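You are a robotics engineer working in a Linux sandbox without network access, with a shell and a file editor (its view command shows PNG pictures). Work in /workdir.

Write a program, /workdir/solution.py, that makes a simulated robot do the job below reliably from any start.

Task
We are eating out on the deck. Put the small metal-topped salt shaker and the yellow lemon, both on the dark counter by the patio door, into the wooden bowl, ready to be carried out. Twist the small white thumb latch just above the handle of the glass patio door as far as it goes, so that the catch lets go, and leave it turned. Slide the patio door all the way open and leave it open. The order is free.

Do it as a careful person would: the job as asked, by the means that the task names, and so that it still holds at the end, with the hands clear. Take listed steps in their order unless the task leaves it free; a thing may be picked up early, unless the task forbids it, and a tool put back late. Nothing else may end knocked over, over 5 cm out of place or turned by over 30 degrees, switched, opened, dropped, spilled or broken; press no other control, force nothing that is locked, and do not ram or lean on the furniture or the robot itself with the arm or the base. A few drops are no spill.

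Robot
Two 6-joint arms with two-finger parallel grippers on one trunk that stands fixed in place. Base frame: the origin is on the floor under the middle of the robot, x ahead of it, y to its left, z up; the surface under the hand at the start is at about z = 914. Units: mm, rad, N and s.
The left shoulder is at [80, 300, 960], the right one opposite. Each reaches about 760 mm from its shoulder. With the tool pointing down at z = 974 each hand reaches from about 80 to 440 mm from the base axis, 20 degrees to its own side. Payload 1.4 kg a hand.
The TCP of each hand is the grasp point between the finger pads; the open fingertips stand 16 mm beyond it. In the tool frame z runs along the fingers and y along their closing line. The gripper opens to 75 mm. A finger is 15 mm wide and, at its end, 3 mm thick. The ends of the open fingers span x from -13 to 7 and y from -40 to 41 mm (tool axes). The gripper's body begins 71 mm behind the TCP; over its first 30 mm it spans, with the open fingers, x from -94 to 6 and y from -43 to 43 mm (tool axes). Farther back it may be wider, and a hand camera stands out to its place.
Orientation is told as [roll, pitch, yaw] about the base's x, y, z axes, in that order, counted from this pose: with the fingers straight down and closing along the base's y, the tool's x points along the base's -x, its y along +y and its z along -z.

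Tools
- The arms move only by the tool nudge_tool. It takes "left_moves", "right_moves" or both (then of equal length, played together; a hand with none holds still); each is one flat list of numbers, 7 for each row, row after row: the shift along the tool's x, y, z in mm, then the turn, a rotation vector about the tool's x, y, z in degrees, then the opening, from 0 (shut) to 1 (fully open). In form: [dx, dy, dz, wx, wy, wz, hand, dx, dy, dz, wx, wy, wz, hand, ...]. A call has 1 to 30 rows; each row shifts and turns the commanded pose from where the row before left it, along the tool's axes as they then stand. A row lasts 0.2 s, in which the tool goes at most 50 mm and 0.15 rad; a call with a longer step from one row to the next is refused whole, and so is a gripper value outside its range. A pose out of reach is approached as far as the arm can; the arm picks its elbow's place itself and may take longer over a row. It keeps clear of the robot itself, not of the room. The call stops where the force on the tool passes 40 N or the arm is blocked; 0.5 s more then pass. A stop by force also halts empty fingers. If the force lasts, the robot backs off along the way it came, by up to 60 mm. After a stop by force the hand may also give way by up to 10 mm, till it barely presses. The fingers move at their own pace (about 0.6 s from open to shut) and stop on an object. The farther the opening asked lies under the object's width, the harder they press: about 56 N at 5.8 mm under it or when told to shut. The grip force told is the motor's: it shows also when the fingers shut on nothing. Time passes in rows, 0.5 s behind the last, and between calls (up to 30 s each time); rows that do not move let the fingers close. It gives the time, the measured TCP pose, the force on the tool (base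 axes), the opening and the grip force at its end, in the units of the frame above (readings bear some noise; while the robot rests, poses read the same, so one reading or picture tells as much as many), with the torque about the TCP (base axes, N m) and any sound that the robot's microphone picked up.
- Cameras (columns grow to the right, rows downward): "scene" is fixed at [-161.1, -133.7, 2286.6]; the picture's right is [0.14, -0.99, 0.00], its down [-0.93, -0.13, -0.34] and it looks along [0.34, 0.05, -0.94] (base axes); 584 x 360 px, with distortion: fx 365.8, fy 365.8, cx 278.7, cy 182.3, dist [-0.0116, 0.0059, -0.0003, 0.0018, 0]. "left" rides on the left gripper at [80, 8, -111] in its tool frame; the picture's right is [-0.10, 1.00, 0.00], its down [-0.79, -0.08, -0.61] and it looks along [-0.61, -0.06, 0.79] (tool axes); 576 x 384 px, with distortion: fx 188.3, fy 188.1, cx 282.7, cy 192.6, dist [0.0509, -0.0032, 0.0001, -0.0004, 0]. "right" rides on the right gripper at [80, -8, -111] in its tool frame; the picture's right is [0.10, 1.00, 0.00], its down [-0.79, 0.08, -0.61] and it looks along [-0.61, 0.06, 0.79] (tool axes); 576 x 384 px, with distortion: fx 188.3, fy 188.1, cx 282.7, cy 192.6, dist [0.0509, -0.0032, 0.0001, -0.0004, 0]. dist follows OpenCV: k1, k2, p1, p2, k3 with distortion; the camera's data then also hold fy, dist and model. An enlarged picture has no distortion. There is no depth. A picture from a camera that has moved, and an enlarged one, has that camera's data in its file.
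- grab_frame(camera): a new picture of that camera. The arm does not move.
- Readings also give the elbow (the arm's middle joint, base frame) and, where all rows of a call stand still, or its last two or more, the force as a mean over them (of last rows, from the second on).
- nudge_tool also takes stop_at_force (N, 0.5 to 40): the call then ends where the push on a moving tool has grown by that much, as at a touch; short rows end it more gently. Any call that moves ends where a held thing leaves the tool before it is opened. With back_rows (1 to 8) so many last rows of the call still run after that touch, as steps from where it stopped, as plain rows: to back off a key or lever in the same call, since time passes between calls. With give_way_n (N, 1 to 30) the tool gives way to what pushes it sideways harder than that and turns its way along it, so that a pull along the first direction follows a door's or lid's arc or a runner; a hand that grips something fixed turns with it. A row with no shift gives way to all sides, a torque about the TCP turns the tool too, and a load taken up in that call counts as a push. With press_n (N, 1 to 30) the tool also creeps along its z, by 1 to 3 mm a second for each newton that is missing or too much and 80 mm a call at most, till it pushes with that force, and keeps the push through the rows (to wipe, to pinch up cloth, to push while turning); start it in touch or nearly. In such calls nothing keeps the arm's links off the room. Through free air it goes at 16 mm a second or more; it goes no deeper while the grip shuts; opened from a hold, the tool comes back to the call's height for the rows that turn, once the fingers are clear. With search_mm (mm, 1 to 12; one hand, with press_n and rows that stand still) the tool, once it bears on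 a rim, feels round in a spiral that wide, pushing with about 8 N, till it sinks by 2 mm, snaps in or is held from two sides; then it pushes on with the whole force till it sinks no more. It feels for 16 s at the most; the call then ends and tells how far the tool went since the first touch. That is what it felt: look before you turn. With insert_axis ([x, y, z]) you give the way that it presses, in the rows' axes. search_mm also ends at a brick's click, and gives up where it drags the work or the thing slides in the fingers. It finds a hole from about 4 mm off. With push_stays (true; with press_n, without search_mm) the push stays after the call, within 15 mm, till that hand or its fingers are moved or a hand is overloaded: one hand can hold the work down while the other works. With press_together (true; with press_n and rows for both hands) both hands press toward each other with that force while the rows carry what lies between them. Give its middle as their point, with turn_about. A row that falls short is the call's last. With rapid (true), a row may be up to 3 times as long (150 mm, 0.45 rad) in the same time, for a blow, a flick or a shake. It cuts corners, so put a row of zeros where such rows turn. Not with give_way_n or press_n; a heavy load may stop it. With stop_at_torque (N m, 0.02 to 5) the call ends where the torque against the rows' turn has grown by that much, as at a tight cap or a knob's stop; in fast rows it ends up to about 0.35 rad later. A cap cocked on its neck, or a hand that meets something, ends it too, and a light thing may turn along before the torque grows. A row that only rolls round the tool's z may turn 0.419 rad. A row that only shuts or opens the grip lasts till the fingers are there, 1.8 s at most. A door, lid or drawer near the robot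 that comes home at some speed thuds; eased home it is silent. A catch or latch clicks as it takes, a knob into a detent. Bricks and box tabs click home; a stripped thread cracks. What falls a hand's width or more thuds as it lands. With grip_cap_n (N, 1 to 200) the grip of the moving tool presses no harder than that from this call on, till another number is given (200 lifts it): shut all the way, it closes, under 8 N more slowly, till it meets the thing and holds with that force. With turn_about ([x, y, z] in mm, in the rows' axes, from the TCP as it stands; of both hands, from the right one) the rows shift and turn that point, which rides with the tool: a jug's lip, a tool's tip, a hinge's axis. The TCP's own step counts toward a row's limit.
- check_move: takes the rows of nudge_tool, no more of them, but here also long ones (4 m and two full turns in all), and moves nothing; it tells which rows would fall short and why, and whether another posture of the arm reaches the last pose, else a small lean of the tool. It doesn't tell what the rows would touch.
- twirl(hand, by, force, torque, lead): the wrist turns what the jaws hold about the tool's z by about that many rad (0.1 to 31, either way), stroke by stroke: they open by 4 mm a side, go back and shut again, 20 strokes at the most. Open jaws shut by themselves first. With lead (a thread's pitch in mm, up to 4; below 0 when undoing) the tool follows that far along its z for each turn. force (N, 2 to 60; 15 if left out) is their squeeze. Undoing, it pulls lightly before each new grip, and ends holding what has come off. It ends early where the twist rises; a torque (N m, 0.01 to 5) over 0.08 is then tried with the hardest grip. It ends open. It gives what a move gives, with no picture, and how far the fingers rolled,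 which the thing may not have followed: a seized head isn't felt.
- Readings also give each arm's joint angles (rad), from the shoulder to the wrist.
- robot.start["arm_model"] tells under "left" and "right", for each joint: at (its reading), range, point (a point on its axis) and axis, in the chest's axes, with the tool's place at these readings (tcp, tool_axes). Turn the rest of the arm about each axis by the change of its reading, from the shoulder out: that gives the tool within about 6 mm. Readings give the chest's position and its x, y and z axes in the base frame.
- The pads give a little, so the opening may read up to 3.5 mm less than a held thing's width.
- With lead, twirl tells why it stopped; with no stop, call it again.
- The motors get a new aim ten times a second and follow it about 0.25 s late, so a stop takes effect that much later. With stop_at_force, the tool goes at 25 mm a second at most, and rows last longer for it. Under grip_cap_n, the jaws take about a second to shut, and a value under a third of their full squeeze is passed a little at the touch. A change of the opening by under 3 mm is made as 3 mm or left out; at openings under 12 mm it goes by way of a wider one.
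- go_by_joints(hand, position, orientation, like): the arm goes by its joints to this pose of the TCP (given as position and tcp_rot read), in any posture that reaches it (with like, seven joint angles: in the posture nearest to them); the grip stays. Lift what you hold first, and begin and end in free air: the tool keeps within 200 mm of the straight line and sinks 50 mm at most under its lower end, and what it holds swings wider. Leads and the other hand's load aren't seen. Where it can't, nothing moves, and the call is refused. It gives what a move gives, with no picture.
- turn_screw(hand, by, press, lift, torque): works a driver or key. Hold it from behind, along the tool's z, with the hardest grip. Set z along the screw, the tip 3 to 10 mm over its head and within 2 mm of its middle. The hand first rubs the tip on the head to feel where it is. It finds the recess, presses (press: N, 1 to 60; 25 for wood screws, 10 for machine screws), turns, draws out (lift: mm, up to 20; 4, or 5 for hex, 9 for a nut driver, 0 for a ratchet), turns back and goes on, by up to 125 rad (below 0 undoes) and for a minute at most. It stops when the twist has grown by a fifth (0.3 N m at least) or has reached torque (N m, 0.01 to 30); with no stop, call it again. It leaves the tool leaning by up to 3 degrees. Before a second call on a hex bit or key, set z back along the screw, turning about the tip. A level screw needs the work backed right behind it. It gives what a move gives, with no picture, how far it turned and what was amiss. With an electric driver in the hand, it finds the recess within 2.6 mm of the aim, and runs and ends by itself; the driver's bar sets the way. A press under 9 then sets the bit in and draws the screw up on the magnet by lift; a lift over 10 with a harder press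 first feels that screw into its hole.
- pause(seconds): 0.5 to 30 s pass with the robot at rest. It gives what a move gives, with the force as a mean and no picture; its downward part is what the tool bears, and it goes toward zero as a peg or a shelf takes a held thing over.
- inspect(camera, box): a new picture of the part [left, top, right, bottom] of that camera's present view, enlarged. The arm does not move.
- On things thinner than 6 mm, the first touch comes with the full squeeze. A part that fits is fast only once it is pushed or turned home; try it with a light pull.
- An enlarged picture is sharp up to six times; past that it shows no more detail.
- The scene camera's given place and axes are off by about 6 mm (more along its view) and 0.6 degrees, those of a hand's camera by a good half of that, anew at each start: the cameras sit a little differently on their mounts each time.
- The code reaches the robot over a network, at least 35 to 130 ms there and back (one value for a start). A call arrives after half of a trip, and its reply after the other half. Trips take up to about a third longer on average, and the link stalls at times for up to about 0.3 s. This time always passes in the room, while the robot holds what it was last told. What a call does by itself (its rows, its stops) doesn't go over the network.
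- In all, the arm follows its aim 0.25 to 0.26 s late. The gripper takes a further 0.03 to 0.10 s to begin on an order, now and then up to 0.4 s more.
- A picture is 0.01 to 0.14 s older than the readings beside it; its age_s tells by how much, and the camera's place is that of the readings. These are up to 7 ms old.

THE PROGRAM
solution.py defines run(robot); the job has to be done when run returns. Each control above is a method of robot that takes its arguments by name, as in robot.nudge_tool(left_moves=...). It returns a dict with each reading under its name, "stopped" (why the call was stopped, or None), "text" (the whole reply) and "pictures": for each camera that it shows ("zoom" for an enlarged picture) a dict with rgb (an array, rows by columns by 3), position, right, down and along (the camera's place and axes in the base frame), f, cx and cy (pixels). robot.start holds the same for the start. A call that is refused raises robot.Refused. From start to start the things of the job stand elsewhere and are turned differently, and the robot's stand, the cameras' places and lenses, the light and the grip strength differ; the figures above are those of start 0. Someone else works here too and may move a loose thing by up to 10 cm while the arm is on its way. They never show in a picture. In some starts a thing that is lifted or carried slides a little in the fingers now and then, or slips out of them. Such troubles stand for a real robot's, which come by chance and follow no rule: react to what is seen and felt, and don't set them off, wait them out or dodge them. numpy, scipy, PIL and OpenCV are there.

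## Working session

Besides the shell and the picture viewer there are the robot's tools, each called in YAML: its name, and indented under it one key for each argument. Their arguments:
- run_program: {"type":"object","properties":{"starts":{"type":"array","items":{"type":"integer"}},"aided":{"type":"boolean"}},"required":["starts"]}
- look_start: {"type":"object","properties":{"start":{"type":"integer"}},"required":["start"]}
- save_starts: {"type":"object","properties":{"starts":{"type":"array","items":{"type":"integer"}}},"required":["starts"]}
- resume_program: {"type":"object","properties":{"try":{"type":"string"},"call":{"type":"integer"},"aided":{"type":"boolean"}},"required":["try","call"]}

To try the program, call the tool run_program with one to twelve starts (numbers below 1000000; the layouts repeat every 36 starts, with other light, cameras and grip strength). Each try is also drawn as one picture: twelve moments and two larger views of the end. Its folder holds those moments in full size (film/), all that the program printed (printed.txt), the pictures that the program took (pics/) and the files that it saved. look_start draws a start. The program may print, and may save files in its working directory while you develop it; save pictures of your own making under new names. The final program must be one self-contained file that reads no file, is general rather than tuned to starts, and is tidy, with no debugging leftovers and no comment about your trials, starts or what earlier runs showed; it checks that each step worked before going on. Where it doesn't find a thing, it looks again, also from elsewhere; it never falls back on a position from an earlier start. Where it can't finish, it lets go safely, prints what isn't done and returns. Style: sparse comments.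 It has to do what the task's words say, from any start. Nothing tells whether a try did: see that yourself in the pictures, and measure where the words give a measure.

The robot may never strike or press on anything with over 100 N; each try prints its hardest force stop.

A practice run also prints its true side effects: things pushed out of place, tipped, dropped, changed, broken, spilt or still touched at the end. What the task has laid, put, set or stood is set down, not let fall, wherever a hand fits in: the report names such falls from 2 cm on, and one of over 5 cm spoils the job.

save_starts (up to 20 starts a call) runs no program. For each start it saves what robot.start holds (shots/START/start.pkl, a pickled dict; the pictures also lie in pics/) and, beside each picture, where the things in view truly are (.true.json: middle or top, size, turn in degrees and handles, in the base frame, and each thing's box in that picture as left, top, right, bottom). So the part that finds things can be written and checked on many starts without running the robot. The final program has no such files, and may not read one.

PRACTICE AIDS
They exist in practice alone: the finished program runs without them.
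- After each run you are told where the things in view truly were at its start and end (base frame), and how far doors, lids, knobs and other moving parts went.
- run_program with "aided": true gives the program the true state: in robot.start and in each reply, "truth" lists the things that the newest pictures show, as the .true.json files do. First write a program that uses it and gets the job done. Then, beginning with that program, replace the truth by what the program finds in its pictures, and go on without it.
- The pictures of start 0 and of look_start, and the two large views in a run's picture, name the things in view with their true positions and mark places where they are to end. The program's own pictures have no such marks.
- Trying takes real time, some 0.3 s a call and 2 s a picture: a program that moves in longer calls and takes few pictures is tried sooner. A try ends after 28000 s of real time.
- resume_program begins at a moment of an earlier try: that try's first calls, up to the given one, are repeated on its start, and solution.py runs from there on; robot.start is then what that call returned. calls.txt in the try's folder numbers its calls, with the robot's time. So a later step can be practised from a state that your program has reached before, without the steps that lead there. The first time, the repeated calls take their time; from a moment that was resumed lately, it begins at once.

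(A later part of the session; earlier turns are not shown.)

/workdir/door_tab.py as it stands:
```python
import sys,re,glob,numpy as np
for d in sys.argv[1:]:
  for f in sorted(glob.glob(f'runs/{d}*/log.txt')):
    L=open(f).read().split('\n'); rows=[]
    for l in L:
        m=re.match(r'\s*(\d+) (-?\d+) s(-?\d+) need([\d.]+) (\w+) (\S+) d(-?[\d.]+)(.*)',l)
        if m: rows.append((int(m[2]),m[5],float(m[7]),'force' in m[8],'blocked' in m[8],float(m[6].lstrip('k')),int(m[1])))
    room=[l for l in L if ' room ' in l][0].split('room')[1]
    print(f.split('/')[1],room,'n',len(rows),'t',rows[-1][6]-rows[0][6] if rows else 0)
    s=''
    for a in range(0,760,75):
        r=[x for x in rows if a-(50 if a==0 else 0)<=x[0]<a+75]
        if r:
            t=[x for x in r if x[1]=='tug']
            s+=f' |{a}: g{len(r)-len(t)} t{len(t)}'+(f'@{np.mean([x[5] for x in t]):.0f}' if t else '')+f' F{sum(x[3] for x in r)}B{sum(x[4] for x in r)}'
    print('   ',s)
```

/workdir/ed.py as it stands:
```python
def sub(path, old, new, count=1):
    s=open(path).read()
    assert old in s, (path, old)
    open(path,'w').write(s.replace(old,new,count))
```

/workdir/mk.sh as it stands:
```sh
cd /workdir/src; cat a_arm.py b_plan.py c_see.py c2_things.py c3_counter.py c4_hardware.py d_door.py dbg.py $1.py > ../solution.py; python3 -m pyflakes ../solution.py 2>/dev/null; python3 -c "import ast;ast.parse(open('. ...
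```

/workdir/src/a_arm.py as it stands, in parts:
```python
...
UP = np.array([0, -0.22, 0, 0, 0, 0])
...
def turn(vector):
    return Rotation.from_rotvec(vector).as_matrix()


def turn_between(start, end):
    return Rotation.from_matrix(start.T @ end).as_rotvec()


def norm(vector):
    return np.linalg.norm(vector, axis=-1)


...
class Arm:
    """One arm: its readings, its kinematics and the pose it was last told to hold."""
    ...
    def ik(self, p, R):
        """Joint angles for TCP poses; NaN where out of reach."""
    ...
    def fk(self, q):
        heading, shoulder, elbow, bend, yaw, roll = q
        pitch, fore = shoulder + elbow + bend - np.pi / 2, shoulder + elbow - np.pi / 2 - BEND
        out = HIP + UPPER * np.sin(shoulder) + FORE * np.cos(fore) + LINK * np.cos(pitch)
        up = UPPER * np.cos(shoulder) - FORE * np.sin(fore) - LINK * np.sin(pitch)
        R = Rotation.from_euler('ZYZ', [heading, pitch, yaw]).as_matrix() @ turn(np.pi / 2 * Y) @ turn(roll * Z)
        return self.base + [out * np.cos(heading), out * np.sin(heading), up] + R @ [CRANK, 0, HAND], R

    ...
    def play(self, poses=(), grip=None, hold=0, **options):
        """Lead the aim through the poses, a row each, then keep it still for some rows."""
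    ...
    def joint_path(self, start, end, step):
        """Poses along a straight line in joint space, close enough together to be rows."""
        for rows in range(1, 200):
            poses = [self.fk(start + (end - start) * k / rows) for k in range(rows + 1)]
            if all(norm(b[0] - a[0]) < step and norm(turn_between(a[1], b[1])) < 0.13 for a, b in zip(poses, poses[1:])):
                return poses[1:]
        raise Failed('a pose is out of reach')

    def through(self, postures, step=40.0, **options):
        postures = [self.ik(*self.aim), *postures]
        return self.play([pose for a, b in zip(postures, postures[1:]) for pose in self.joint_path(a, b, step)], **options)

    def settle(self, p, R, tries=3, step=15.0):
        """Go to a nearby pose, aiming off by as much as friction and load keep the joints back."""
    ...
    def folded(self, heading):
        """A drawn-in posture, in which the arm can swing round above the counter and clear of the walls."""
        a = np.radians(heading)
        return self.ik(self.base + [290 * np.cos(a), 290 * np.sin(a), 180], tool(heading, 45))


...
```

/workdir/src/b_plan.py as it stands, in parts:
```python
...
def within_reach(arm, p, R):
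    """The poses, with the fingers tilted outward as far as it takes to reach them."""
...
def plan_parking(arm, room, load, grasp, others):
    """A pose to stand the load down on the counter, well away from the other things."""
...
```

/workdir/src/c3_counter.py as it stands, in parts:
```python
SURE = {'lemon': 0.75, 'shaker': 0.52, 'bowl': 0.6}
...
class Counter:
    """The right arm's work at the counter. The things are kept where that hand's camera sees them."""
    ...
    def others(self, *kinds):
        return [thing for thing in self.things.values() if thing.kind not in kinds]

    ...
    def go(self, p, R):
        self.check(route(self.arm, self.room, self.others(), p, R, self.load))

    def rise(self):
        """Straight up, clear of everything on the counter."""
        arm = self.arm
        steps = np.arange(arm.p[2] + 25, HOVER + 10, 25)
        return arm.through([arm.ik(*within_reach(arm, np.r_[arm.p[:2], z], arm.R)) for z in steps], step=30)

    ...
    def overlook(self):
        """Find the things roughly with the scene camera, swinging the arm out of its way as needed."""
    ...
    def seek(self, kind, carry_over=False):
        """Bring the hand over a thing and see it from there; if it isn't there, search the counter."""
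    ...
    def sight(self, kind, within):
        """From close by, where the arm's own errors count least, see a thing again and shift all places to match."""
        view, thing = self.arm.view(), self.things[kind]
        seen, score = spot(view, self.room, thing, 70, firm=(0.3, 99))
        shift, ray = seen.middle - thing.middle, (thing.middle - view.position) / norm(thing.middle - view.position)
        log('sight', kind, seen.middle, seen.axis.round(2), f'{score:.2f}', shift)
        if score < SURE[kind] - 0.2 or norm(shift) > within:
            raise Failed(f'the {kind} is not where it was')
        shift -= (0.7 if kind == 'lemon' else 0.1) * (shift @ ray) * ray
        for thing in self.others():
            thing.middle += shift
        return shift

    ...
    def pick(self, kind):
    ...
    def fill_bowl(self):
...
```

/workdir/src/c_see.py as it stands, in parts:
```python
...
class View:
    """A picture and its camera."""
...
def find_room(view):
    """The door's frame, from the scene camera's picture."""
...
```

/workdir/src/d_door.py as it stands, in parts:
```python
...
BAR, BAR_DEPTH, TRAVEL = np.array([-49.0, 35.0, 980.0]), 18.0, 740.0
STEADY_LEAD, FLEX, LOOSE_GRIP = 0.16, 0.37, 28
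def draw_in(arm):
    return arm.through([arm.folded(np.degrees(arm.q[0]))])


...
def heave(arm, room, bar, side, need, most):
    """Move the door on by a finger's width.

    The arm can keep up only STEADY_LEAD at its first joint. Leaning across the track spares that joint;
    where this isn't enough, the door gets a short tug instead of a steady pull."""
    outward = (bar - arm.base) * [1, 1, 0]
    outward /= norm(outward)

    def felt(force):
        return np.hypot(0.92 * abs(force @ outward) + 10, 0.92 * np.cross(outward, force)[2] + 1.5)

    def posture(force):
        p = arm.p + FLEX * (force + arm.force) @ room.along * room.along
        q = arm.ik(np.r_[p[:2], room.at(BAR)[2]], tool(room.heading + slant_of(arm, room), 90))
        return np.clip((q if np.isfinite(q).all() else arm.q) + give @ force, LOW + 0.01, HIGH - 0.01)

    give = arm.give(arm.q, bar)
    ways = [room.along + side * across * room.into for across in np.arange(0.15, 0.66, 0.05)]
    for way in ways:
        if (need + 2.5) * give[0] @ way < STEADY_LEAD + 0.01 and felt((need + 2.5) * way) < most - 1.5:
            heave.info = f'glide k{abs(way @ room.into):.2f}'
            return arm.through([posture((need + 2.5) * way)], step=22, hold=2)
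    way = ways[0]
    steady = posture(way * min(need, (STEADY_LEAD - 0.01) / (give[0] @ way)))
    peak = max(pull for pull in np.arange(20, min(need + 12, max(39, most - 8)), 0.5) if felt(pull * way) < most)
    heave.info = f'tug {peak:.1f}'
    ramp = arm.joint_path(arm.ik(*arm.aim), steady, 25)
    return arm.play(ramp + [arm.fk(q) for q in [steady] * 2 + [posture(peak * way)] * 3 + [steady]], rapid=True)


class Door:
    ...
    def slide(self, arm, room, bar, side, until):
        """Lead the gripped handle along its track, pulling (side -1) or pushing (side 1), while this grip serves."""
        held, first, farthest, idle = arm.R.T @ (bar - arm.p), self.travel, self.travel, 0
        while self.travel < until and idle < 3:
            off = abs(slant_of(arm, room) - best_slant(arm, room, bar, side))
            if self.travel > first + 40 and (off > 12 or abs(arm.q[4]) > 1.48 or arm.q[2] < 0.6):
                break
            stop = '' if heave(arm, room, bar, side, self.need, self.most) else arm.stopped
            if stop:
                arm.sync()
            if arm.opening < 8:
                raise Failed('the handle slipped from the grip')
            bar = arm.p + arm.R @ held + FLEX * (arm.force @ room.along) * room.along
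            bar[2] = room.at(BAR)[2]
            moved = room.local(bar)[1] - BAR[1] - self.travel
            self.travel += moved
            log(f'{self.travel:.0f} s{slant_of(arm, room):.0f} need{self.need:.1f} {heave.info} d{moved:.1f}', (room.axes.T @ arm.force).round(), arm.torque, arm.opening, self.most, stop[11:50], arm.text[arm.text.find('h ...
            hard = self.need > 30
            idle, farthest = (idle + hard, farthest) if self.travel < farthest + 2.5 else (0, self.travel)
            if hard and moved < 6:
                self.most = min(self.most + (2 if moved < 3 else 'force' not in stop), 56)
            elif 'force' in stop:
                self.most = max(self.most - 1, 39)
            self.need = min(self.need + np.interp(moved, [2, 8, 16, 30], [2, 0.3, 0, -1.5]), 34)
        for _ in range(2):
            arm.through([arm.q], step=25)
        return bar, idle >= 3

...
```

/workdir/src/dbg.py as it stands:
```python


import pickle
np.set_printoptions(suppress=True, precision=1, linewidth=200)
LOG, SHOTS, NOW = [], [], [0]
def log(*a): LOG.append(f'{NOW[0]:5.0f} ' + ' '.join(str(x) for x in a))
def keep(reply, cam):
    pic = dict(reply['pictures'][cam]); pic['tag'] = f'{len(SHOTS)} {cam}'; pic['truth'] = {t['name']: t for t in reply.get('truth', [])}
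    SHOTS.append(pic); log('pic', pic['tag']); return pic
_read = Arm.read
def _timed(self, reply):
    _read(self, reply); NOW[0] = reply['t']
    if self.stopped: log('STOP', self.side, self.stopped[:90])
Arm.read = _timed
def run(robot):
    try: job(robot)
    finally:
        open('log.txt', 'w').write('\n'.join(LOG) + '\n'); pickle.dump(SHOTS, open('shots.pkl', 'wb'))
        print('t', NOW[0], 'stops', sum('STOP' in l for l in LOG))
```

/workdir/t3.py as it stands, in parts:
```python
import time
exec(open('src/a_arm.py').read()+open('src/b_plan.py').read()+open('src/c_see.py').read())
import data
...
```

View /workdir/v/a.png

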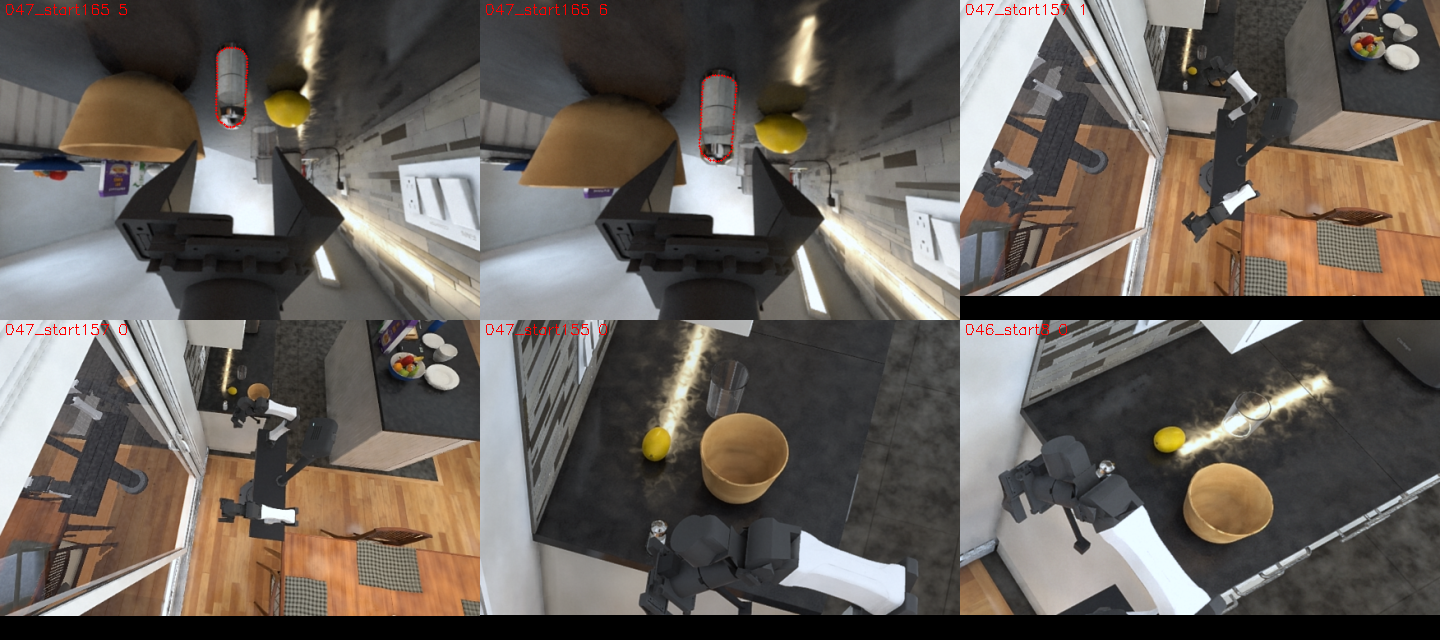

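```bash
cd /workdir && python3 - <<'E'
from ed import sub
sub('src/c3_counter.py',"if score < SURE[kind] - 0.2 or norm(shift) > within:","if score < SURE[kind] - 0.24 or norm(shift) > within:")
E
sh mk.sh e_main
```

```text
(no output)
```

run_program:
  starts: [155,148,165,166,147,162]

```text
start 155: the program ran to its end; ended at 301 s after 213 calls; force stops 5, the hardest at 46 N; side effects: none; picture: runs/049_start155/film.png
truly, at the start (base frame, mm): salt shaker middle [392.0, -513.0, 958.0], turned -110.0 degrees; wooden bowl middle [276.0, -715.0, 970.0], turned -166.0 degrees; lemon middle [458.0, -748.0, 942.0], turned 89.0 degrees; patio door latch middle [671.0, -102.0, 1132.0], turned to -0.0 degrees (shut 0.0, open 50.0); patio door middle [698.0, 297.0, 993.0], slid to 0.0 (shut 0.0, open 740.0); tumbler middle [350.0, -904.0, 960.0], turned -90.0 degrees
truly, at the end (base frame, mm): salt shaker middle [297.0, -719.0, 969.0], turned -112.0 degrees; wooden bowl middle [277.0, -716.0, 970.0], turned -168.0 degrees; lemon middle [253.0, -708.0, 951.0], turned 80.0 degrees; patio door latch middle [671.0, 635.0, 1141.0], turned to 49.9 degrees (shut 0.0, open 50.0); patio door middle [698.0, 1037.0, 993.0], slid to 740.0 (shut 0.0, open 740.0)
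truly, parts that move: patio door latch turns from 0 (shut) to 50 (open) degrees: -0 at the start, -0 to 50 on the way, 49.9 at the end; patio door slides from 0 (shut) to 740 (open) mm: 0 at the start, 0 to 740 on the way, 740 at the end; top counter drawer slides from 0 (shut) to 400 (open) mm: 0 at the start, 0 to 0 on the way, 0 at the end; fan wall switch turns from -6 (shut) to 6 (open) degrees: 6 at the start, 6 to 6 on the way, 6 at the end; counter light switch turns from -6 (shut) to 6 (open) degrees: 6 at the start, 6 to 6 on the way, 6 at the end
t 301.4 stops 15

start 148: the program ran to its end; ended at 440 s after 282 calls; force stops 7, the hardest at 48 N; side effects: none; picture: runs/049_start148/film.png
truly, at the start (base frame, mm): salt shaker middle [383.0, -540.0, 958.0], turned -157.0 degrees; wooden bowl middle [166.0, -670.0, 970.0], turned 48.0 degrees; lemon middle [413.0, -734.0, 942.0], turned -18.0 degrees; patio door latch middle [671.0, -102.0, 1132.0], turned to -0.0 degrees (shut 0.0, open 50.0); patio door middle [698.0, 297.0, 993.0], slid to 0.0 (shut 0.0, open 740.0)
truly, at the end (base frame, mm): salt shaker middle [145.0, -679.0, 966.0], turned 101.0 degrees; wooden bowl middle [166.0, -670.0, 970.0], turned 48.0 degrees; lemon middle [187.0, -660.0, 950.0], turned -57.0 degrees; patio door latch middle [671.0, 635.0, 1141.0], turned to 49.9 degrees (shut 0.0, open 50.0); patio door middle [698.0, 1037.0, 993.0], slid to 740.0 (shut 0.0, open 740.0); tumbler middle [350.0, -891.0, 960.0], turned -90.0 degrees
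truly, parts that move: patio door latch turns from 0 (shut) to 50 (open) degrees: -0 at the start, -0 to 50 on the way, 49.9 at the end; patio door slides from 0 (shut) to 740 (open) mm: 0 at the start, 0 to 740 on the way, 740 at the end; top counter drawer slides from 0 (shut) to 400 (open) mm: 0 at the start, 0 to 0 on the way, 0 at the end; fan wall switch turns from -6 (shut) to 6 (open) degrees: 6 at the start, 6 to 6 on the way, 6 at the end; counter light switch turns from -6 (shut) to 6 (open) degrees: 6 at the start, 6 to 6 on the way, 6 at the end; middle counter drawer slides from 0 (shut) to 400 (open) mm: 0 at the start, 0 to 0 on the way, 0 at the end
t 439.8 stops 57

start 165: the program ran to its end; ended at 450 s after 310 calls; force stops 4, the hardest at 45 N; side effects: none; picture: runs/049_start165/film.png
truly, at the start (base frame, mm): salt shaker middle [360.0, -679.0, 958.0], turned 16.0 degrees; wooden bowl middle [212.0, -696.0, 970.0], turned 170.0 degrees; lemon middle [417.0, -794.0, 942.0], turned -35.0 degrees; patio door latch middle [671.0, -152.0, 1132.0], turned to -0.0 degrees (shut 0.0, open 50.0); patio door middle [698.0, 247.0, 993.0], slid to 0.0 (shut 0.0, open 740.0); top counter drawer middle [253.0, -877.0, 802.0], slid to 0.0 (shut 0.0, open 400.0)
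truly, at the end (base frame, mm): salt shaker middle [204.0, -718.0, 966.0], turned -54.0 degrees; wooden bowl middle [212.0, -696.0, 970.0], turned 171.0 degrees; lemon middle [222.0, -674.0, 951.0], turned -20.0 degrees; patio door latch middle [671.0, 585.0, 1141.0], turned to 49.9 degrees (shut 0.0, open 50.0); patio door middle [698.0, 987.0, 993.0], slid to 740.0 (shut 0.0, open 740.0)
truly, parts that move: patio door latch turns from 0 (shut) to 50 (open) degrees: -0 at the start, -0 to 50 on the way, 49.9 at the end; patio door slides from 0 (shut) to 740 (open) mm: 0 at the start, 0 to 740 on the way, 740 at the end; top counter drawer slides from 0 (shut) to 400 (open) mm: 0 at the start, 0 to 0 on the way, 0 at the end; fan wall switch turns from -6 (shut) to 6 (open) degrees: 6 at the start, 6 to 6 on the way, 6 at the end; counter light switch turns from -6 (shut) to 6 (open) degrees: 6 at the start, 6 to 6 on the way, 6 at the end; middle counter drawer slides from 0 (shut) to 400 (open) mm: 0 at the start, 0 to 0 on the way, 0 at the end
Trying again: the shaker is not where it was.
t 450.3 stops 22

start 166: the program ran to its end; ended at 435 s after 283 calls; force stops 9, the hardest at 59 N; side effects: none; picture: runs/049_start166/film.png
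truly, at the start (base frame, mm): salt shaker middle [499.0, -573.0, 958.0], turned 122.0 degrees; wooden bowl middle [258.0, -612.0, 970.0], turned 53.0 degrees; lemon middle [460.0, -780.0, 942.0], turned -124.0 degrees; patio door latch middle [721.0, -152.0, 1132.0], turned to -0.0 degrees (shut 0.0, open 50.0); patio door middle [748.0, 247.0, 993.0], slid to 0.0 (shut 0.0, open 740.0); top counter drawer middle [303.0, -877.0, 802.0], slid to 0.0 (shut 0.0, open 400.0); tumbler middle [400.0, -949.0, 960.0], turned -90.0 degrees
truly, at the end (base frame, mm): salt shaker middle [279.0, -621.0, 966.0], turned 119.0 degrees; wooden bowl middle [258.0, -612.0, 970.0], turned 53.0 degrees; lemon middle [234.0, -609.0, 951.0], turned -103.0 degrees; patio door latch middle [721.0, 585.0, 1141.0], turned to 49.9 degrees (shut 0.0, open 50.0); patio door middle [748.0, 987.0, 993.0], slid to 740.0 (shut 0.0, open 740.0)
truly, parts that move: patio door latch turns from 0 (shut) to 50 (open) degrees: -0 at the start, -0 to 50 on the way, 49.9 at the end; patio door slides from 0 (shut) to 740 (open) mm: 0 at the start, 0 to 740 on the way, 740 at the end; top counter drawer slides from 0 (shut) to 400 (open) mm: 0 at the start, 0 to 0 on the way, 0 at the end; fan wall switch turns from -6 (shut) to 6 (open) degrees: 6 at the start, 6 to 6 on the way, 6 at the end; counter light switch turns from -6 (shut) to 6 (open) degrees: 6 at the start, 6 to 6 on the way, 6 at the end; middle counter drawer slides from 0 (shut) to 400 (open) mm: 0 at the start, 0 to 0 on the way, 0 at the end
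t 434.5 stops 43

start 147: the program ran to its end; ended at 710 s after 472 calls; force stops 21, the hardest at 49 N; side effects: none; picture: runs/049_start147/film.png
truly, at the start (base frame, mm): salt shaker middle [462.0, -584.0, 958.0], turned 118.0 degrees; wooden bowl middle [205.0, -695.0, 970.0], turned -174.0 degrees; lemon middle [485.0, -776.0, 942.0], turned 66.0 degrees; patio door latch middle [721.0, -152.0, 1132.0], turned to -0.0 degrees (shut 0.0, open 50.0); patio door middle [748.0, 247.0, 993.0], slid to 0.0 (shut 0.0, open 740.0); tumbler middle [345.0, -900.0, 960.0], turned -90.0 degrees; top counter drawer middle [303.0, -877.0, 802.0], slid to 0.0 (shut 0.0, open 400.0)
truly, at the end (base frame, mm): salt shaker middle [227.0, -696.0, 966.0], turned 133.0 degrees; wooden bowl middle [205.0, -695.0, 970.0], turned -174.0 degrees; lemon middle [178.0, -692.0, 951.0], turned 92.0 degrees; patio door latch middle [721.0, 585.0, 1141.0], turned to 49.9 degrees (shut 0.0, open 50.0); patio door middle [748.0, 987.0, 993.0], slid to 740.0 (shut 0.0, open 740.0)
truly, parts that move: patio door latch turns from 0 (shut) to 50 (open) degrees: -0 at the start, -0 to 50 on the way, 49.9 at the end; patio door slides from 0 (shut) to 740 (open) mm: 0 at the start, 0 to 740 on the way, 740 at the end; top counter drawer slides from 0 (shut) to 400 (open) mm: 0 at the start, 0 to 0 on the way, 0 at the end; fan wall switch turns from -6 (shut) to 6 (open) degrees: 6 at the start, 6 to 6 on the way, 6 at the end; counter light switch turns from -6 (shut) to 6 (open) degrees: 6 at the start, 6 to 6 on the way, 6 at the end; middle counter drawer slides from 0 (shut) to 400 (open) mm: 0 at the start, 0 to 0 on the way, 0 at the end
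The door is not unlatched and fully open: row 9 steps farther than a row can; nothing moved.
t 709.6 stops 107

start 162: the program ran to its end; ended at 514 s after 331 calls; force stops 4, the hardest at 46 N; side effects: none; picture: runs/049_start162/film.png
truly, at the start (base frame, mm): salt shaker middle [414.0, -639.0, 958.0], turned 75.0 degrees; wooden bowl middle [218.0, -684.0, 970.0], turned 40.0 degrees; lemon middle [466.0, -733.0, 942.0], turned -138.0 degrees; patio door latch middle [671.0, -102.0, 1132.0], turned to -0.0 degrees (shut 0.0, open 50.0); patio door middle [698.0, 297.0, 993.0], slid to 0.0 (shut 0.0, open 740.0); top counter drawer middle [253.0, -827.0, 802.0], slid to 0.0 (shut 0.0, open 400.0); tumbler middle [350.0, -904.0, 960.0], turned -90.0 degrees
truly, at the end (base frame, mm): salt shaker middle [239.0, -700.0, 966.0], turned 102.0 degrees; wooden bowl middle [218.0, -697.0, 970.0], turned 51.0 degrees; lemon middle [192.0, -698.0, 951.0], turned -91.0 degrees; patio door latch middle [671.0, 635.0, 1141.0], turned to 49.9 degrees (shut 0.0, open 50.0); patio door middle [698.0, 1037.0, 993.0], slid to 740.0 (shut 0.0, open 740.0)
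truly, parts that move: patio door latch turns from 0 (shut) to 50 (open) degrees: -0 at the start, -0 to 50 on the way, 49.9 at the end; patio door slides from 0 (shut) to 740 (open) mm: 0 at the start, 0 to 740 on the way, 740 at the end; top counter drawer slides from 0 (shut) to 400 (open) mm: 0 at the start, 0 to 0 on the way, 0 at the end; fan wall switch turns from -6 (shut) to 6 (open) degrees: 6 at the start, 6 to 6 on the way, 6 at the end; counter light switch turns from -6 (shut) to 6 (open) degrees: 6 at the start, 6 to 6 on the way, 6 at the end; middle counter drawer slides from 0 (shut) to 400 (open) mm: 0 at the start, 0 to 0 on the way, 0 at the end
t 514.1 stops 64
```

```bash
cd /workdir && python3 door_tab.py 049; grep -h " plate " runs/049*/log.txt; grep -v "STOP\|settle" runs/049_start147/log.txt | tail -22 | cut -c1-160; echo 166; grep -B3 -A2 "at 5[0-9] N" runs/049_start166/log.txt | cut -c1-170; grep -h "heard" runs/049*/log.txt | head
```

```text
049_start147  [ 706.5 -146.8   -0. ] -0.024000000000000216 0.7298579 n 107 t 543
     |0: g3 t10@36 F1B3 |75: g0 t10@36 F6B1 |150: g0 t10@37 F3B7 |225: g0 t9@36 F2B7 |300: g0 t10@37 F0B10 |375: g0 t9@38 F1B8 |450: g0 t10@38 F0B10 |525: g0 t10@38 F0B10 |600: g0 t12@38 F0B12 |675: g0 t10@42 F4B6 |750: g0 t4@41 F4B0
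049_start148  [670.4 -98.9  -0. ] -0.5864 0.7224416 n 65 t 269
     |0: g7 t1@34 F1B1 |75: g1 t4@34 F1B4 |150: g0 t5@34 F0B5 |225: g0 t3@35 F0B3 |300: g0 t4@36 F0B4 |375: g1 t5@36 F0B5 |450: g0 t5@35 F0B5 |525: g1 t5@34 F0B5 |600: g0 t9@34 F0B9 |675: g0 t14@34 F5B9
049_start155  [ 668.7 -100.4   -0. ] -0.36960000000000015 0.60468084 n 61 t 136
     |0: g7 t1@36 F0B1 |75: g4 t0 F0B0 |150: g4 t0 F0B0 |225: g3 t0 F0B0 |300: g2 t3@36 F0B3 |375: g4 t2@34 F0B2 |450: g6 t0 F0B0 |525: g7 t0 F0B0 |600: g8 t0 F0B0 |675: g1 t9@35 F5B4
049_start162  [668. -78.  -0.] -0.6840000000000002 0.7297376 n 68 t 338
     |0: g4 t6@35 F0B6 |75: g0 t5@36 F0B5 |150: g0 t5@37 F0B5 |225: g0 t4@38 F0B4 |300: g0 t4@38 F0B4 |375: g0 t5@38 F0B5 |450: g0 t5@37 F0B5 |525: g0 t7@36 F0B7 |600: g0 t9@36 F0B9 |675: g0 t14@38 F4B10
049_start165  [ 674.7 -133.5   -0. ] -0.6000000000000002 0.74459195 n 61 t 227
     |0: g6 t3@36 F0B2 |75: g1 t3@36 F0B2 |150: g4 t0 F0B0 |225: g4 t0 F0B0 |300: g1 t3@36 F0B3 |375: g1 t3@35 F0B3 |450: g4 t2@36 F0B2 |525: g7 t0 F0B0 |600: g8 t0 F0B0 |675: g4 t7@35 F4B3
049_start166  [ 703.7 -156.1    0. ] 0.7296000000000001 0.6215058 n 58 t 265
     |0: g5 t2@36 F1B1 |75: g1 t6@34 F1B1 |150: g0 t3@34 F0B3 |225: g0 t4@35 F1B3 |300: g0 t2@35 F0B2 |375: g0 t5@32 F0B5 |450: g2 t4@33 F0B4 |525: g4 t2@34 F0B2 |600: g3 t3@34 F0B3 |675: g0 t12@34 F6B6
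  141 plate [-24.8  35.9 981.4] [-11.3  -2.9   1.6] None
  285 plate [-16.1  34.2 981.3] [-10.2   4.8   2.2] None
  144 plate [-23.9  33.9 981.3] [-12.3   6.9   1.6] None
  140 plate [-30.9  33.9 982.3] [-1.  -3.4  1.6] None
  148 plate [-16.2  34.7 981.6] [-8.3  5.2  1.7] None
  197 plate [-23.   35.1 982.1] [-8.2 -2.1  0.8] None
  275 plate [-15.8  35.1 983.2] [-9.4  4.1  2.2] None
  143 plate [-23.4  36.  982.8] [-10.4  -3.    0.6] None
  247 plate [-23.1  34.4 982.1] [-19.1   8.1   1.6] None
  617 664 s48 need34.0 tug 38.5 d5.2 [ 2. -0.  1.] [-0.2  0.3  0.1] 16.6 45.0 row 11 (left hand): the arm was blocked 
  620 667 s46 need34.0 tug 38.5 d3.3 [ 1. -0.  1.] [-0.1  0.1 -0.2] 16.6 46.0 row 11 (left hand): the arm was blocked 
  628 bar 0 17.3 [-32.9 698.6 981.1] [-32.  702.2 980. ] -2.0
  635 bar 60.0 16.8 [-41.8 713.6 978.7] [-41.1 714.8 980. ] 58.0
  639 671 s56 need34.0 tug 38.5 d3.6 [-2. -0.  1.] [-0.1  0.2  0.1] 16.8 47.0 row 10 (left hand): the arm was blocked 
  642 676 s55 need34.0 tug 39.5 d5.6 [0. 0. 0.] [ 0.   0.1 -0.1] 16.8 48.0 row 10 (left hand): the arm was blocked 
  645 682 s53 need34.0 tug 40.5 d5.3 [-0. -2.  1.] [-0.3  0.3  0.2] 16.8 49.0 row 11 (left hand): the arm was blocked 
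  649 688 s51 need34.0 tug 41.5 d6.0 [3. 1. 2.] [-0.4  0.5  0.3] 16.8 50.0 row 11 (left hand): the arm was blocked 
  652 693 s48 need34.0 tug 42.5 d5.6 [-2. -2.  1.] [-0.5  0.4  0.2] 16.8 51.0 row 11 (left hand): the arm was blocked 
  656 705 s46 need34.0 tug 43.5 d12.1 [7. 1. 1.] [-0.3  0.4  0.4] 16.6 52.0 row 11 (left hand): the force on the to 
  659 715 s45 need34.0 tug 42.5 d10.0 [8. 3. 1.] [-0.4  0.4  0.2] 16.6 51.0 row 11 (left hand): the force on the to 
  667 bar 0 17.3 [-33.1 745.5 981.9] [-32.8 750.3 980. ] -2.0
  674 bar 57.0 17.3 [-42.  759.4 978.8] [-41.2 761.3 980. ] 55.0
  677 720 s54 need34.0 tug 41.5 d4.5 [ 0. -1.  0.] [-0.1  0.1  0.1] 17.3 50.0 row 11 (left hand): the arm was blocked 
  681 729 s52 need34.0 tug 42.5 d9.0 [-6. -2.  0.] [-0.1  0.1  0. ] 17.0 51.0 row 11 (left hand): the force on the to 
  684 734 s50 need34.0 tug 41.5 d5.5 [-2. -1. -0.] [ 0.  -0.1 -0.2] 17.0 50.0 row 11 (left hand): the arm was blocked 
  688 743 s48 need34.0 tug 42.5 d8.7 [12.  4.  0.] [-0.1  0.3  0.1] 17.0 51.0 row 11 (left hand): the force on the to 
  691 756 s46 need34.0 tug 41.5 d12.8 [8. 1. 1.] [-0.1  0.2  0.1] 17.0 50.0 row 10 (left hand): the force on the to 
  694 761 s44 need34.0 tug 40.5 d5.6 [ 4.  1. -0.] [-0.1  0.1  0. ] 17.0 49.0 row 11 (left hand): the force on the to 
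  698 762 s42 need34.0 tug 40.5 d0.0 [2. 0. 1.] [-0.1  0.3  0.1] 17.0 49.0 row 11 (left hand): the force on the to 
  701 762 s40 need34.0 tug 42.5 d0.8 [7. 2. 2.] [-0.2  0.3 -0. ] 17.0 51.0 row 11 (left hand): the force on the to 
  701 end 762.3244159851255
166
  414 744 s35 need29.6 tug 33.5 d0.3 [-1. -1.  0.] [-0.1  0.2  0.1] 17.6 39 row 12 (left hand): the arm was blocked 
  417 STOP left stopped in row 11 (left hand): the force on the tool passed its limit at 46 N (the reading
  417 744 s33 need31.6 tug 33.5 d-0.1 [-1. -1.  0.] [-0.1  0.1  0.1] 17.6 39 row 11 (left hand): the force on the to 
  420 STOP left stopped in row 11 (left hand): the force on the tool passed its limit at 59 N (the reading
  421 744 s31 need33.6 tug 35.5 d-0.5 [-1. -2.  0.] [0.1 0.1 0.2] 17.6 41 row 11 (left hand): the force on the to 
  423 STOP left stopped in row 9 (left hand): the force on the tool passed its limit at 40 N (the readings
```

```bash
cd /workdir && python3 - <<'E'
from ed import sub
sub('src/a_arm.py',"norm(turn_between(a[1], b[1])) < 0.13 for a, b","norm(turn_between(a[1], b[1])) < max(0.13, step / 330) for a, b")
p='src/d_door.py'
sub(p,'''    ramp = arm.joint_path(arm.ik(*arm.aim), steady, 25)
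    return arm.play(ramp + [arm.fk(q) for q in [steady] * 2 + [posture(peak * way)] * 3 + [steady]], rapid=True)
''','''    tug = posture(peak * way)
    rows = arm.joint_path(arm.ik(*arm.aim), steady, 25) + [arm.fk(steady)] * 2
    rows += arm.joint_path(steady, tug, 140) + [arm.fk(tug)] * 2 + arm.joint_path(tug, steady, 140)
    return arm.play(rows, rapid=True)
''')
sub(p,"self.most = min(self.most + (2 if moved < 3 else 'force' not in stop), 56)","self.most = min(self.most + (2 if moved < 3 else 'force' not in stop), 50 if self.travel > TRAVEL - 30 else 54)")
E
cat > src/x18.py <<'E'


def job(robot):
    left, right = Arm(robot, 'left'), Arm(robot, 'right')
    room, score = find_room(View(robot.start['pictures']['scene']))
    for arm in (left, right):
        arm.through([arm.q + 1.5 * UP, arm.folded(np.degrees(arm.q[0]))])
    c = Counter(robot, right, room)
    c.overlook(); c.seek('bowl', True); c.seek('shaker'); c.pick('shaker')
    p, R = plan_parking(right, room, c.load, c.grasp, c.others())
    c.go(p + 60 * Z, R)
    way = R[:, 2] * [1, 1, 0] / norm(R[:2, 2])
    sign = 1 if int(room.origin[0]) % 2 else -1
    p2, R2 = within_reach(right, p - 2 * Z, turn(sign * 0.6 * way) @ R)
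    right.settle(p2, R2)
    right.play(grip=75, hold=6)
    c.load = None; c.upset = True
    c.rise()
    log('TOPPLED')
    try: c.fill_bowl()
    except Failed as e: print(e)
    draw_in(right)
E
sh mk.sh x18; grep -h "glance" runs/04[4679]*/log.txt | python3 -c "
import sys,re,numpy as np
for l in sys.stdin:
    v=np.array(re.findall(r'\[([^\]]*)\]',l)[-1].split(),float); s=float(re.search(r'\] (\d\.\d\d) \[',l)[1])
    if np.linalg.norm(v[:2])>42 and s>0.5: print(l.strip())"
```

```text
(no output)
```

run_program:
  starts: [144,145,146,168]

```text
start 144: the program ran to its end; ended at 171 s after 94 calls; force stops 2, the hardest at 40 N; side effects: patio door was not taken as far as it goes; picture: runs/050_start144/film.png
truly, at the start (base frame, mm): salt shaker middle [359.0, -577.0, 958.0], turned -38.0 degrees; wooden bowl middle [131.0, -691.0, 970.0], turned 84.0 degrees; lemon middle [406.0, -753.0, 942.0], turned -28.0 degrees; patio door latch middle [621.0, -102.0, 1132.0], turned to -0.0 degrees (shut 0.0, open 50.0); patio door middle [648.0, 297.0, 993.0], slid to 0.0 (shut 0.0, open 740.0); tumbler middle [300.0, -818.0, 960.0], turned -90.0 degrees; top counter drawer middle [203.0, -827.0, 802.0], slid to 0.0 (shut 0.0, open 400.0)
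truly, at the end (base frame, mm): salt shaker middle [365.0, -515.0, 958.0], turned -28.0 degrees; wooden bowl middle [131.0, -691.0, 970.0], turned 84.0 degrees; lemon middle [406.0, -753.0, 942.0], turned -28.0 degrees; patio door latch middle [621.0, -102.0, 1132.0], turned to -0.0 degrees (shut 0.0, open 50.0); patio door middle [648.0, 297.0, 993.0], slid to 0.0 (shut 0.0, open 740.0); tumbler middle [300.0, -818.0, 960.0], turned -90.0 degrees; cookbook middle [405.0, -766.0, 1468.0], turned -91.0 degrees; top counter drawer middle [203.0, -827.0, 802.0], slid to 0.0 (shut 0.0, open 400.0)
truly, parts that move: patio door latch turns from 0 (shut) to 50 (open) degrees: -0 at the start, -0 to -0 on the way, -0 at the end; patio door slides from 0 (shut) to 740 (open) mm: 0 at the start, 0 to 0 on the way, 0 at the end; top counter drawer slides from 0 (shut) to 400 (open) mm: 0 at the start, 0 to 0 on the way, 0 at the end; fan wall switch turns from -6 (shut) to 6 (open) degrees: 6 at the start, 6 to 6 on the way, 6 at the end; counter light switch turns from -6 (shut) to 6 (open) degrees: 6 at the start, 6 to 6 on the way, 6 at the end
Trying again: the hand was stopped: stopped in row 16 (right hand): the arm was blocked (forearm on something outside); the commanded pose is now the measured one.
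Trying again: the hand was stopped: stopped in row 4 (right hand): the arm was blocked; the commanded pose is now the measured one.
Trying again: the hand was stopped: stopped in row 16 (right hand): the arm was blocked (forearm on something outside); the commanded pose is now the measured one.
Trying again: the hand was stopped: stopped in row 16 (right hand): the arm was blocked (forearm on something outside); the commanded pose is now the measured one.
Trying again: the hand was stopped: stopped in row 16 (right hand): the arm was blocked (forearm on something outside); the commanded pose is now the measured one.
Trying again: the hand was stopped: stopped in row 3 (right hand): the force on the tool passed its limit at 40 N (the readings are from after the stop); the commanded pose is now the measured one.
Trying again: the hand was stopped: stopped in row 16 (right hand): the arm was blocked (forearm on something outside); the commanded pose is now the measured one.
Trying again: the hand was stopped: stopped in row 4 (right hand): the arm was blocked; the commanded pose is now the measured one.
Trying again: the hand was stopped: stopped in row 16 (right hand): the arm was blocked (forearm on something outside); the commanded pose is now the measured one.
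Trying again: the hand was stopped: stopped in row 3 (right hand): the force on the tool passed its limit at 40 N (the readings are from after the stop); the commanded pose is now the measured one.
Trying again: the hand was stopped: stopped in row 16 (right hand): the arm was blocked (forearm on something outside); the commanded pose is now the measured one.
Trying again: the hand was stopped: stopped in row 16 (right hand): the arm was blocked (forearm on something outside); the commanded pose is now the measured one.
the bowl could not be filled
t 171.3 stops 12

start 145: the program ran to its end; ended at 130 s after 83 calls; force stops 0; side effects: patio door was not taken as far as it goes; picture: runs/050_start145/film.png
truly, at the start (base frame, mm): salt shaker middle [353.0, -574.0, 958.0], turned 8.0 degrees; wooden bowl middle [189.0, -690.0, 970.0], turned 169.0 degrees; lemon middle [394.0, -708.0, 942.0], turned 116.0 degrees; patio door latch middle [671.0, -102.0, 1132.0], turned to -0.0 degrees (shut 0.0, open 50.0); patio door middle [698.0, 297.0, 993.0], slid to 0.0 (shut 0.0, open 740.0); tumbler middle [310.0, -850.0, 960.0], turned -90.0 degrees; top counter drawer middle [253.0, -827.0, 802.0], slid to 0.0 (shut 0.0, open 400.0)
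truly, at the end (base frame, mm): salt shaker middle [163.0, -694.0, 966.0], turned 69.0 degrees; wooden bowl middle [185.0, -694.0, 970.0], turned 166.0 degrees; lemon middle [210.0, -687.0, 951.0], turned 97.0 degrees; patio door latch middle [671.0, -102.0, 1132.0], turned to -0.0 degrees (shut 0.0, open 50.0); patio door middle [698.0, 297.0, 993.0], slid to 0.0 (shut 0.0, open 740.0); tumbler middle [310.0, -850.0, 960.0], turned -90.0 degrees; top counter drawer middle [253.0, -827.0, 802.0], slid to 0.0 (shut 0.0, open 400.0)
truly, parts that move: patio door latch turns from 0 (shut) to 50 (open) degrees: -0 at the start, -0 to -0 on the way, -0 at the end; patio door slides from 0 (shut) to 740 (open) mm: 0 at the start, 0 to 0 on the way, 0 at the end; top counter drawer slides from 0 (shut) to 400 (open) mm: 0 at the start, 0 to 0 on the way, 0 at the end; fan wall switch turns from -6 (shut) to 6 (open) degrees: 6 at the start, 6 to 6 on the way, 6 at the end; counter light switch turns from -6 (shut) to 6 (open) degrees: 6 at the start, 6 to 6 on the way, 6 at the end; middle counter drawer slides from 0 (shut) to 400 (open) mm: 0 at the start, 0 to 0 on the way, 0 at the end
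t 129.8 stops 0

start 146: the program ran to its end; ended at 118 s after 82 calls; force stops 0; side effects: patio door was not taken as far as it goes; picture: runs/050_start146/film.png
truly, at the start (base frame, mm): salt shaker middle [431.0, -607.0, 958.0], turned -53.0 degrees; wooden bowl middle [187.0, -656.0, 970.0], turned 88.0 degrees; lemon middle [476.0, -781.0, 942.0], turned 85.0 degrees; patio door latch middle [721.0, -152.0, 1132.0], turned to -0.0 degrees (shut 0.0, open 50.0); patio door middle [748.0, 247.0, 993.0], slid to 0.0 (shut 0.0, open 740.0)
truly, at the end (base frame, mm): salt shaker middle [211.0, -664.0, 967.0], turned -65.0 degrees; wooden bowl middle [187.0, -656.0, 970.0], turned 88.0 degrees; lemon middle [169.0, -639.0, 952.0], turned 73.0 degrees; patio door latch middle [721.0, -152.0, 1132.0], turned to -0.0 degrees (shut 0.0, open 50.0); patio door middle [748.0, 247.0, 993.0], slid to 0.0 (shut 0.0, open 740.0)
truly, parts that move: patio door latch turns from 0 (shut) to 50 (open) degrees: -0 at the start, -0 to -0 on the way, -0 at the end; patio door slides from 0 (shut) to 740 (open) mm: 0 at the start, 0 to 0 on the way, 0 at the end; top counter drawer slides from 0 (shut) to 400 (open) mm: 0 at the start, 0 to 0 on the way, 0 at the end; fan wall switch turns from -6 (shut) to 6 (open) degrees: 6 at the start, 6 to 6 on the way, 6 at the end; counter light switch turns from -6 (shut) to 6 (open) degrees: 6 at the start, 6 to 6 on the way, 6 at the end; middle counter drawer slides from 0 (shut) to 400 (open) mm: 0 at the start, 0 to 0 on the way, 0 at the end
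t 118.2 stops 0

start 168: the program ran to its end; ended at 124 s after 84 calls; force stops 0; side effects: patio door was not taken as far as it goes; picture: runs/050_start168/film.png
truly, at the start (base frame, mm): salt shaker middle [443.0, -581.0, 958.0], turned 180.0 degrees; wooden bowl middle [248.0, -665.0, 970.0], turned -92.0 degrees; lemon middle [454.0, -730.0, 942.0], turned -18.0 degrees; patio door latch middle [671.0, -102.0, 1132.0], turned to -0.0 degrees (shut 0.0, open 50.0); patio door middle [698.0, 297.0, 993.0], slid to 0.0 (shut 0.0, open 740.0); top counter drawer middle [253.0, -827.0, 802.0], slid to 0.0 (shut 0.0, open 400.0); tumbler middle [308.0, -850.0, 960.0], turned -90.0 degrees
truly, at the end (base frame, mm): salt shaker middle [247.0, -690.0, 966.0], turned 110.0 degrees; wooden bowl middle [250.0, -667.0, 970.0], turned -98.0 degrees; lemon middle [254.0, -643.0, 951.0], turned -6.0 degrees; patio door latch middle [671.0, -102.0, 1132.0], turned to -0.0 degrees (shut 0.0, open 50.0); patio door middle [698.0, 297.0, 993.0], slid to 0.0 (shut 0.0, open 740.0); tumbler middle [308.0, -850.0, 960.0], turned -90.0 degrees; top counter drawer middle [253.0, -827.0, 802.0], slid to 0.0 (shut 0.0, open 400.0)
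truly, parts that move: patio door latch turns from 0 (shut) to 50 (open) degrees: -0 at the start, -0 to -0 on the way, -0 at the end; patio door slides from 0 (shut) to 740 (open) mm: 0 at the start, 0 to 0 on the way, 0 at the end; top counter drawer slides from 0 (shut) to 400 (open) mm: 0 at the start, 0 to 0 on the way, 0 at the end; fan wall switch turns from -6 (shut) to 6 (open) degrees: 6 at the start, 6 to 6 on the way, 6 at the end; counter light switch turns from -6 (shut) to 6 (open) degrees: 6 at the start, 6 to 6 on the way, 6 at the end; middle counter drawer slides from 0 (shut) to 400 (open) mm: 0 at the start, 0 to 0 on the way, 0 at the end
t 124.3 stops 0
```

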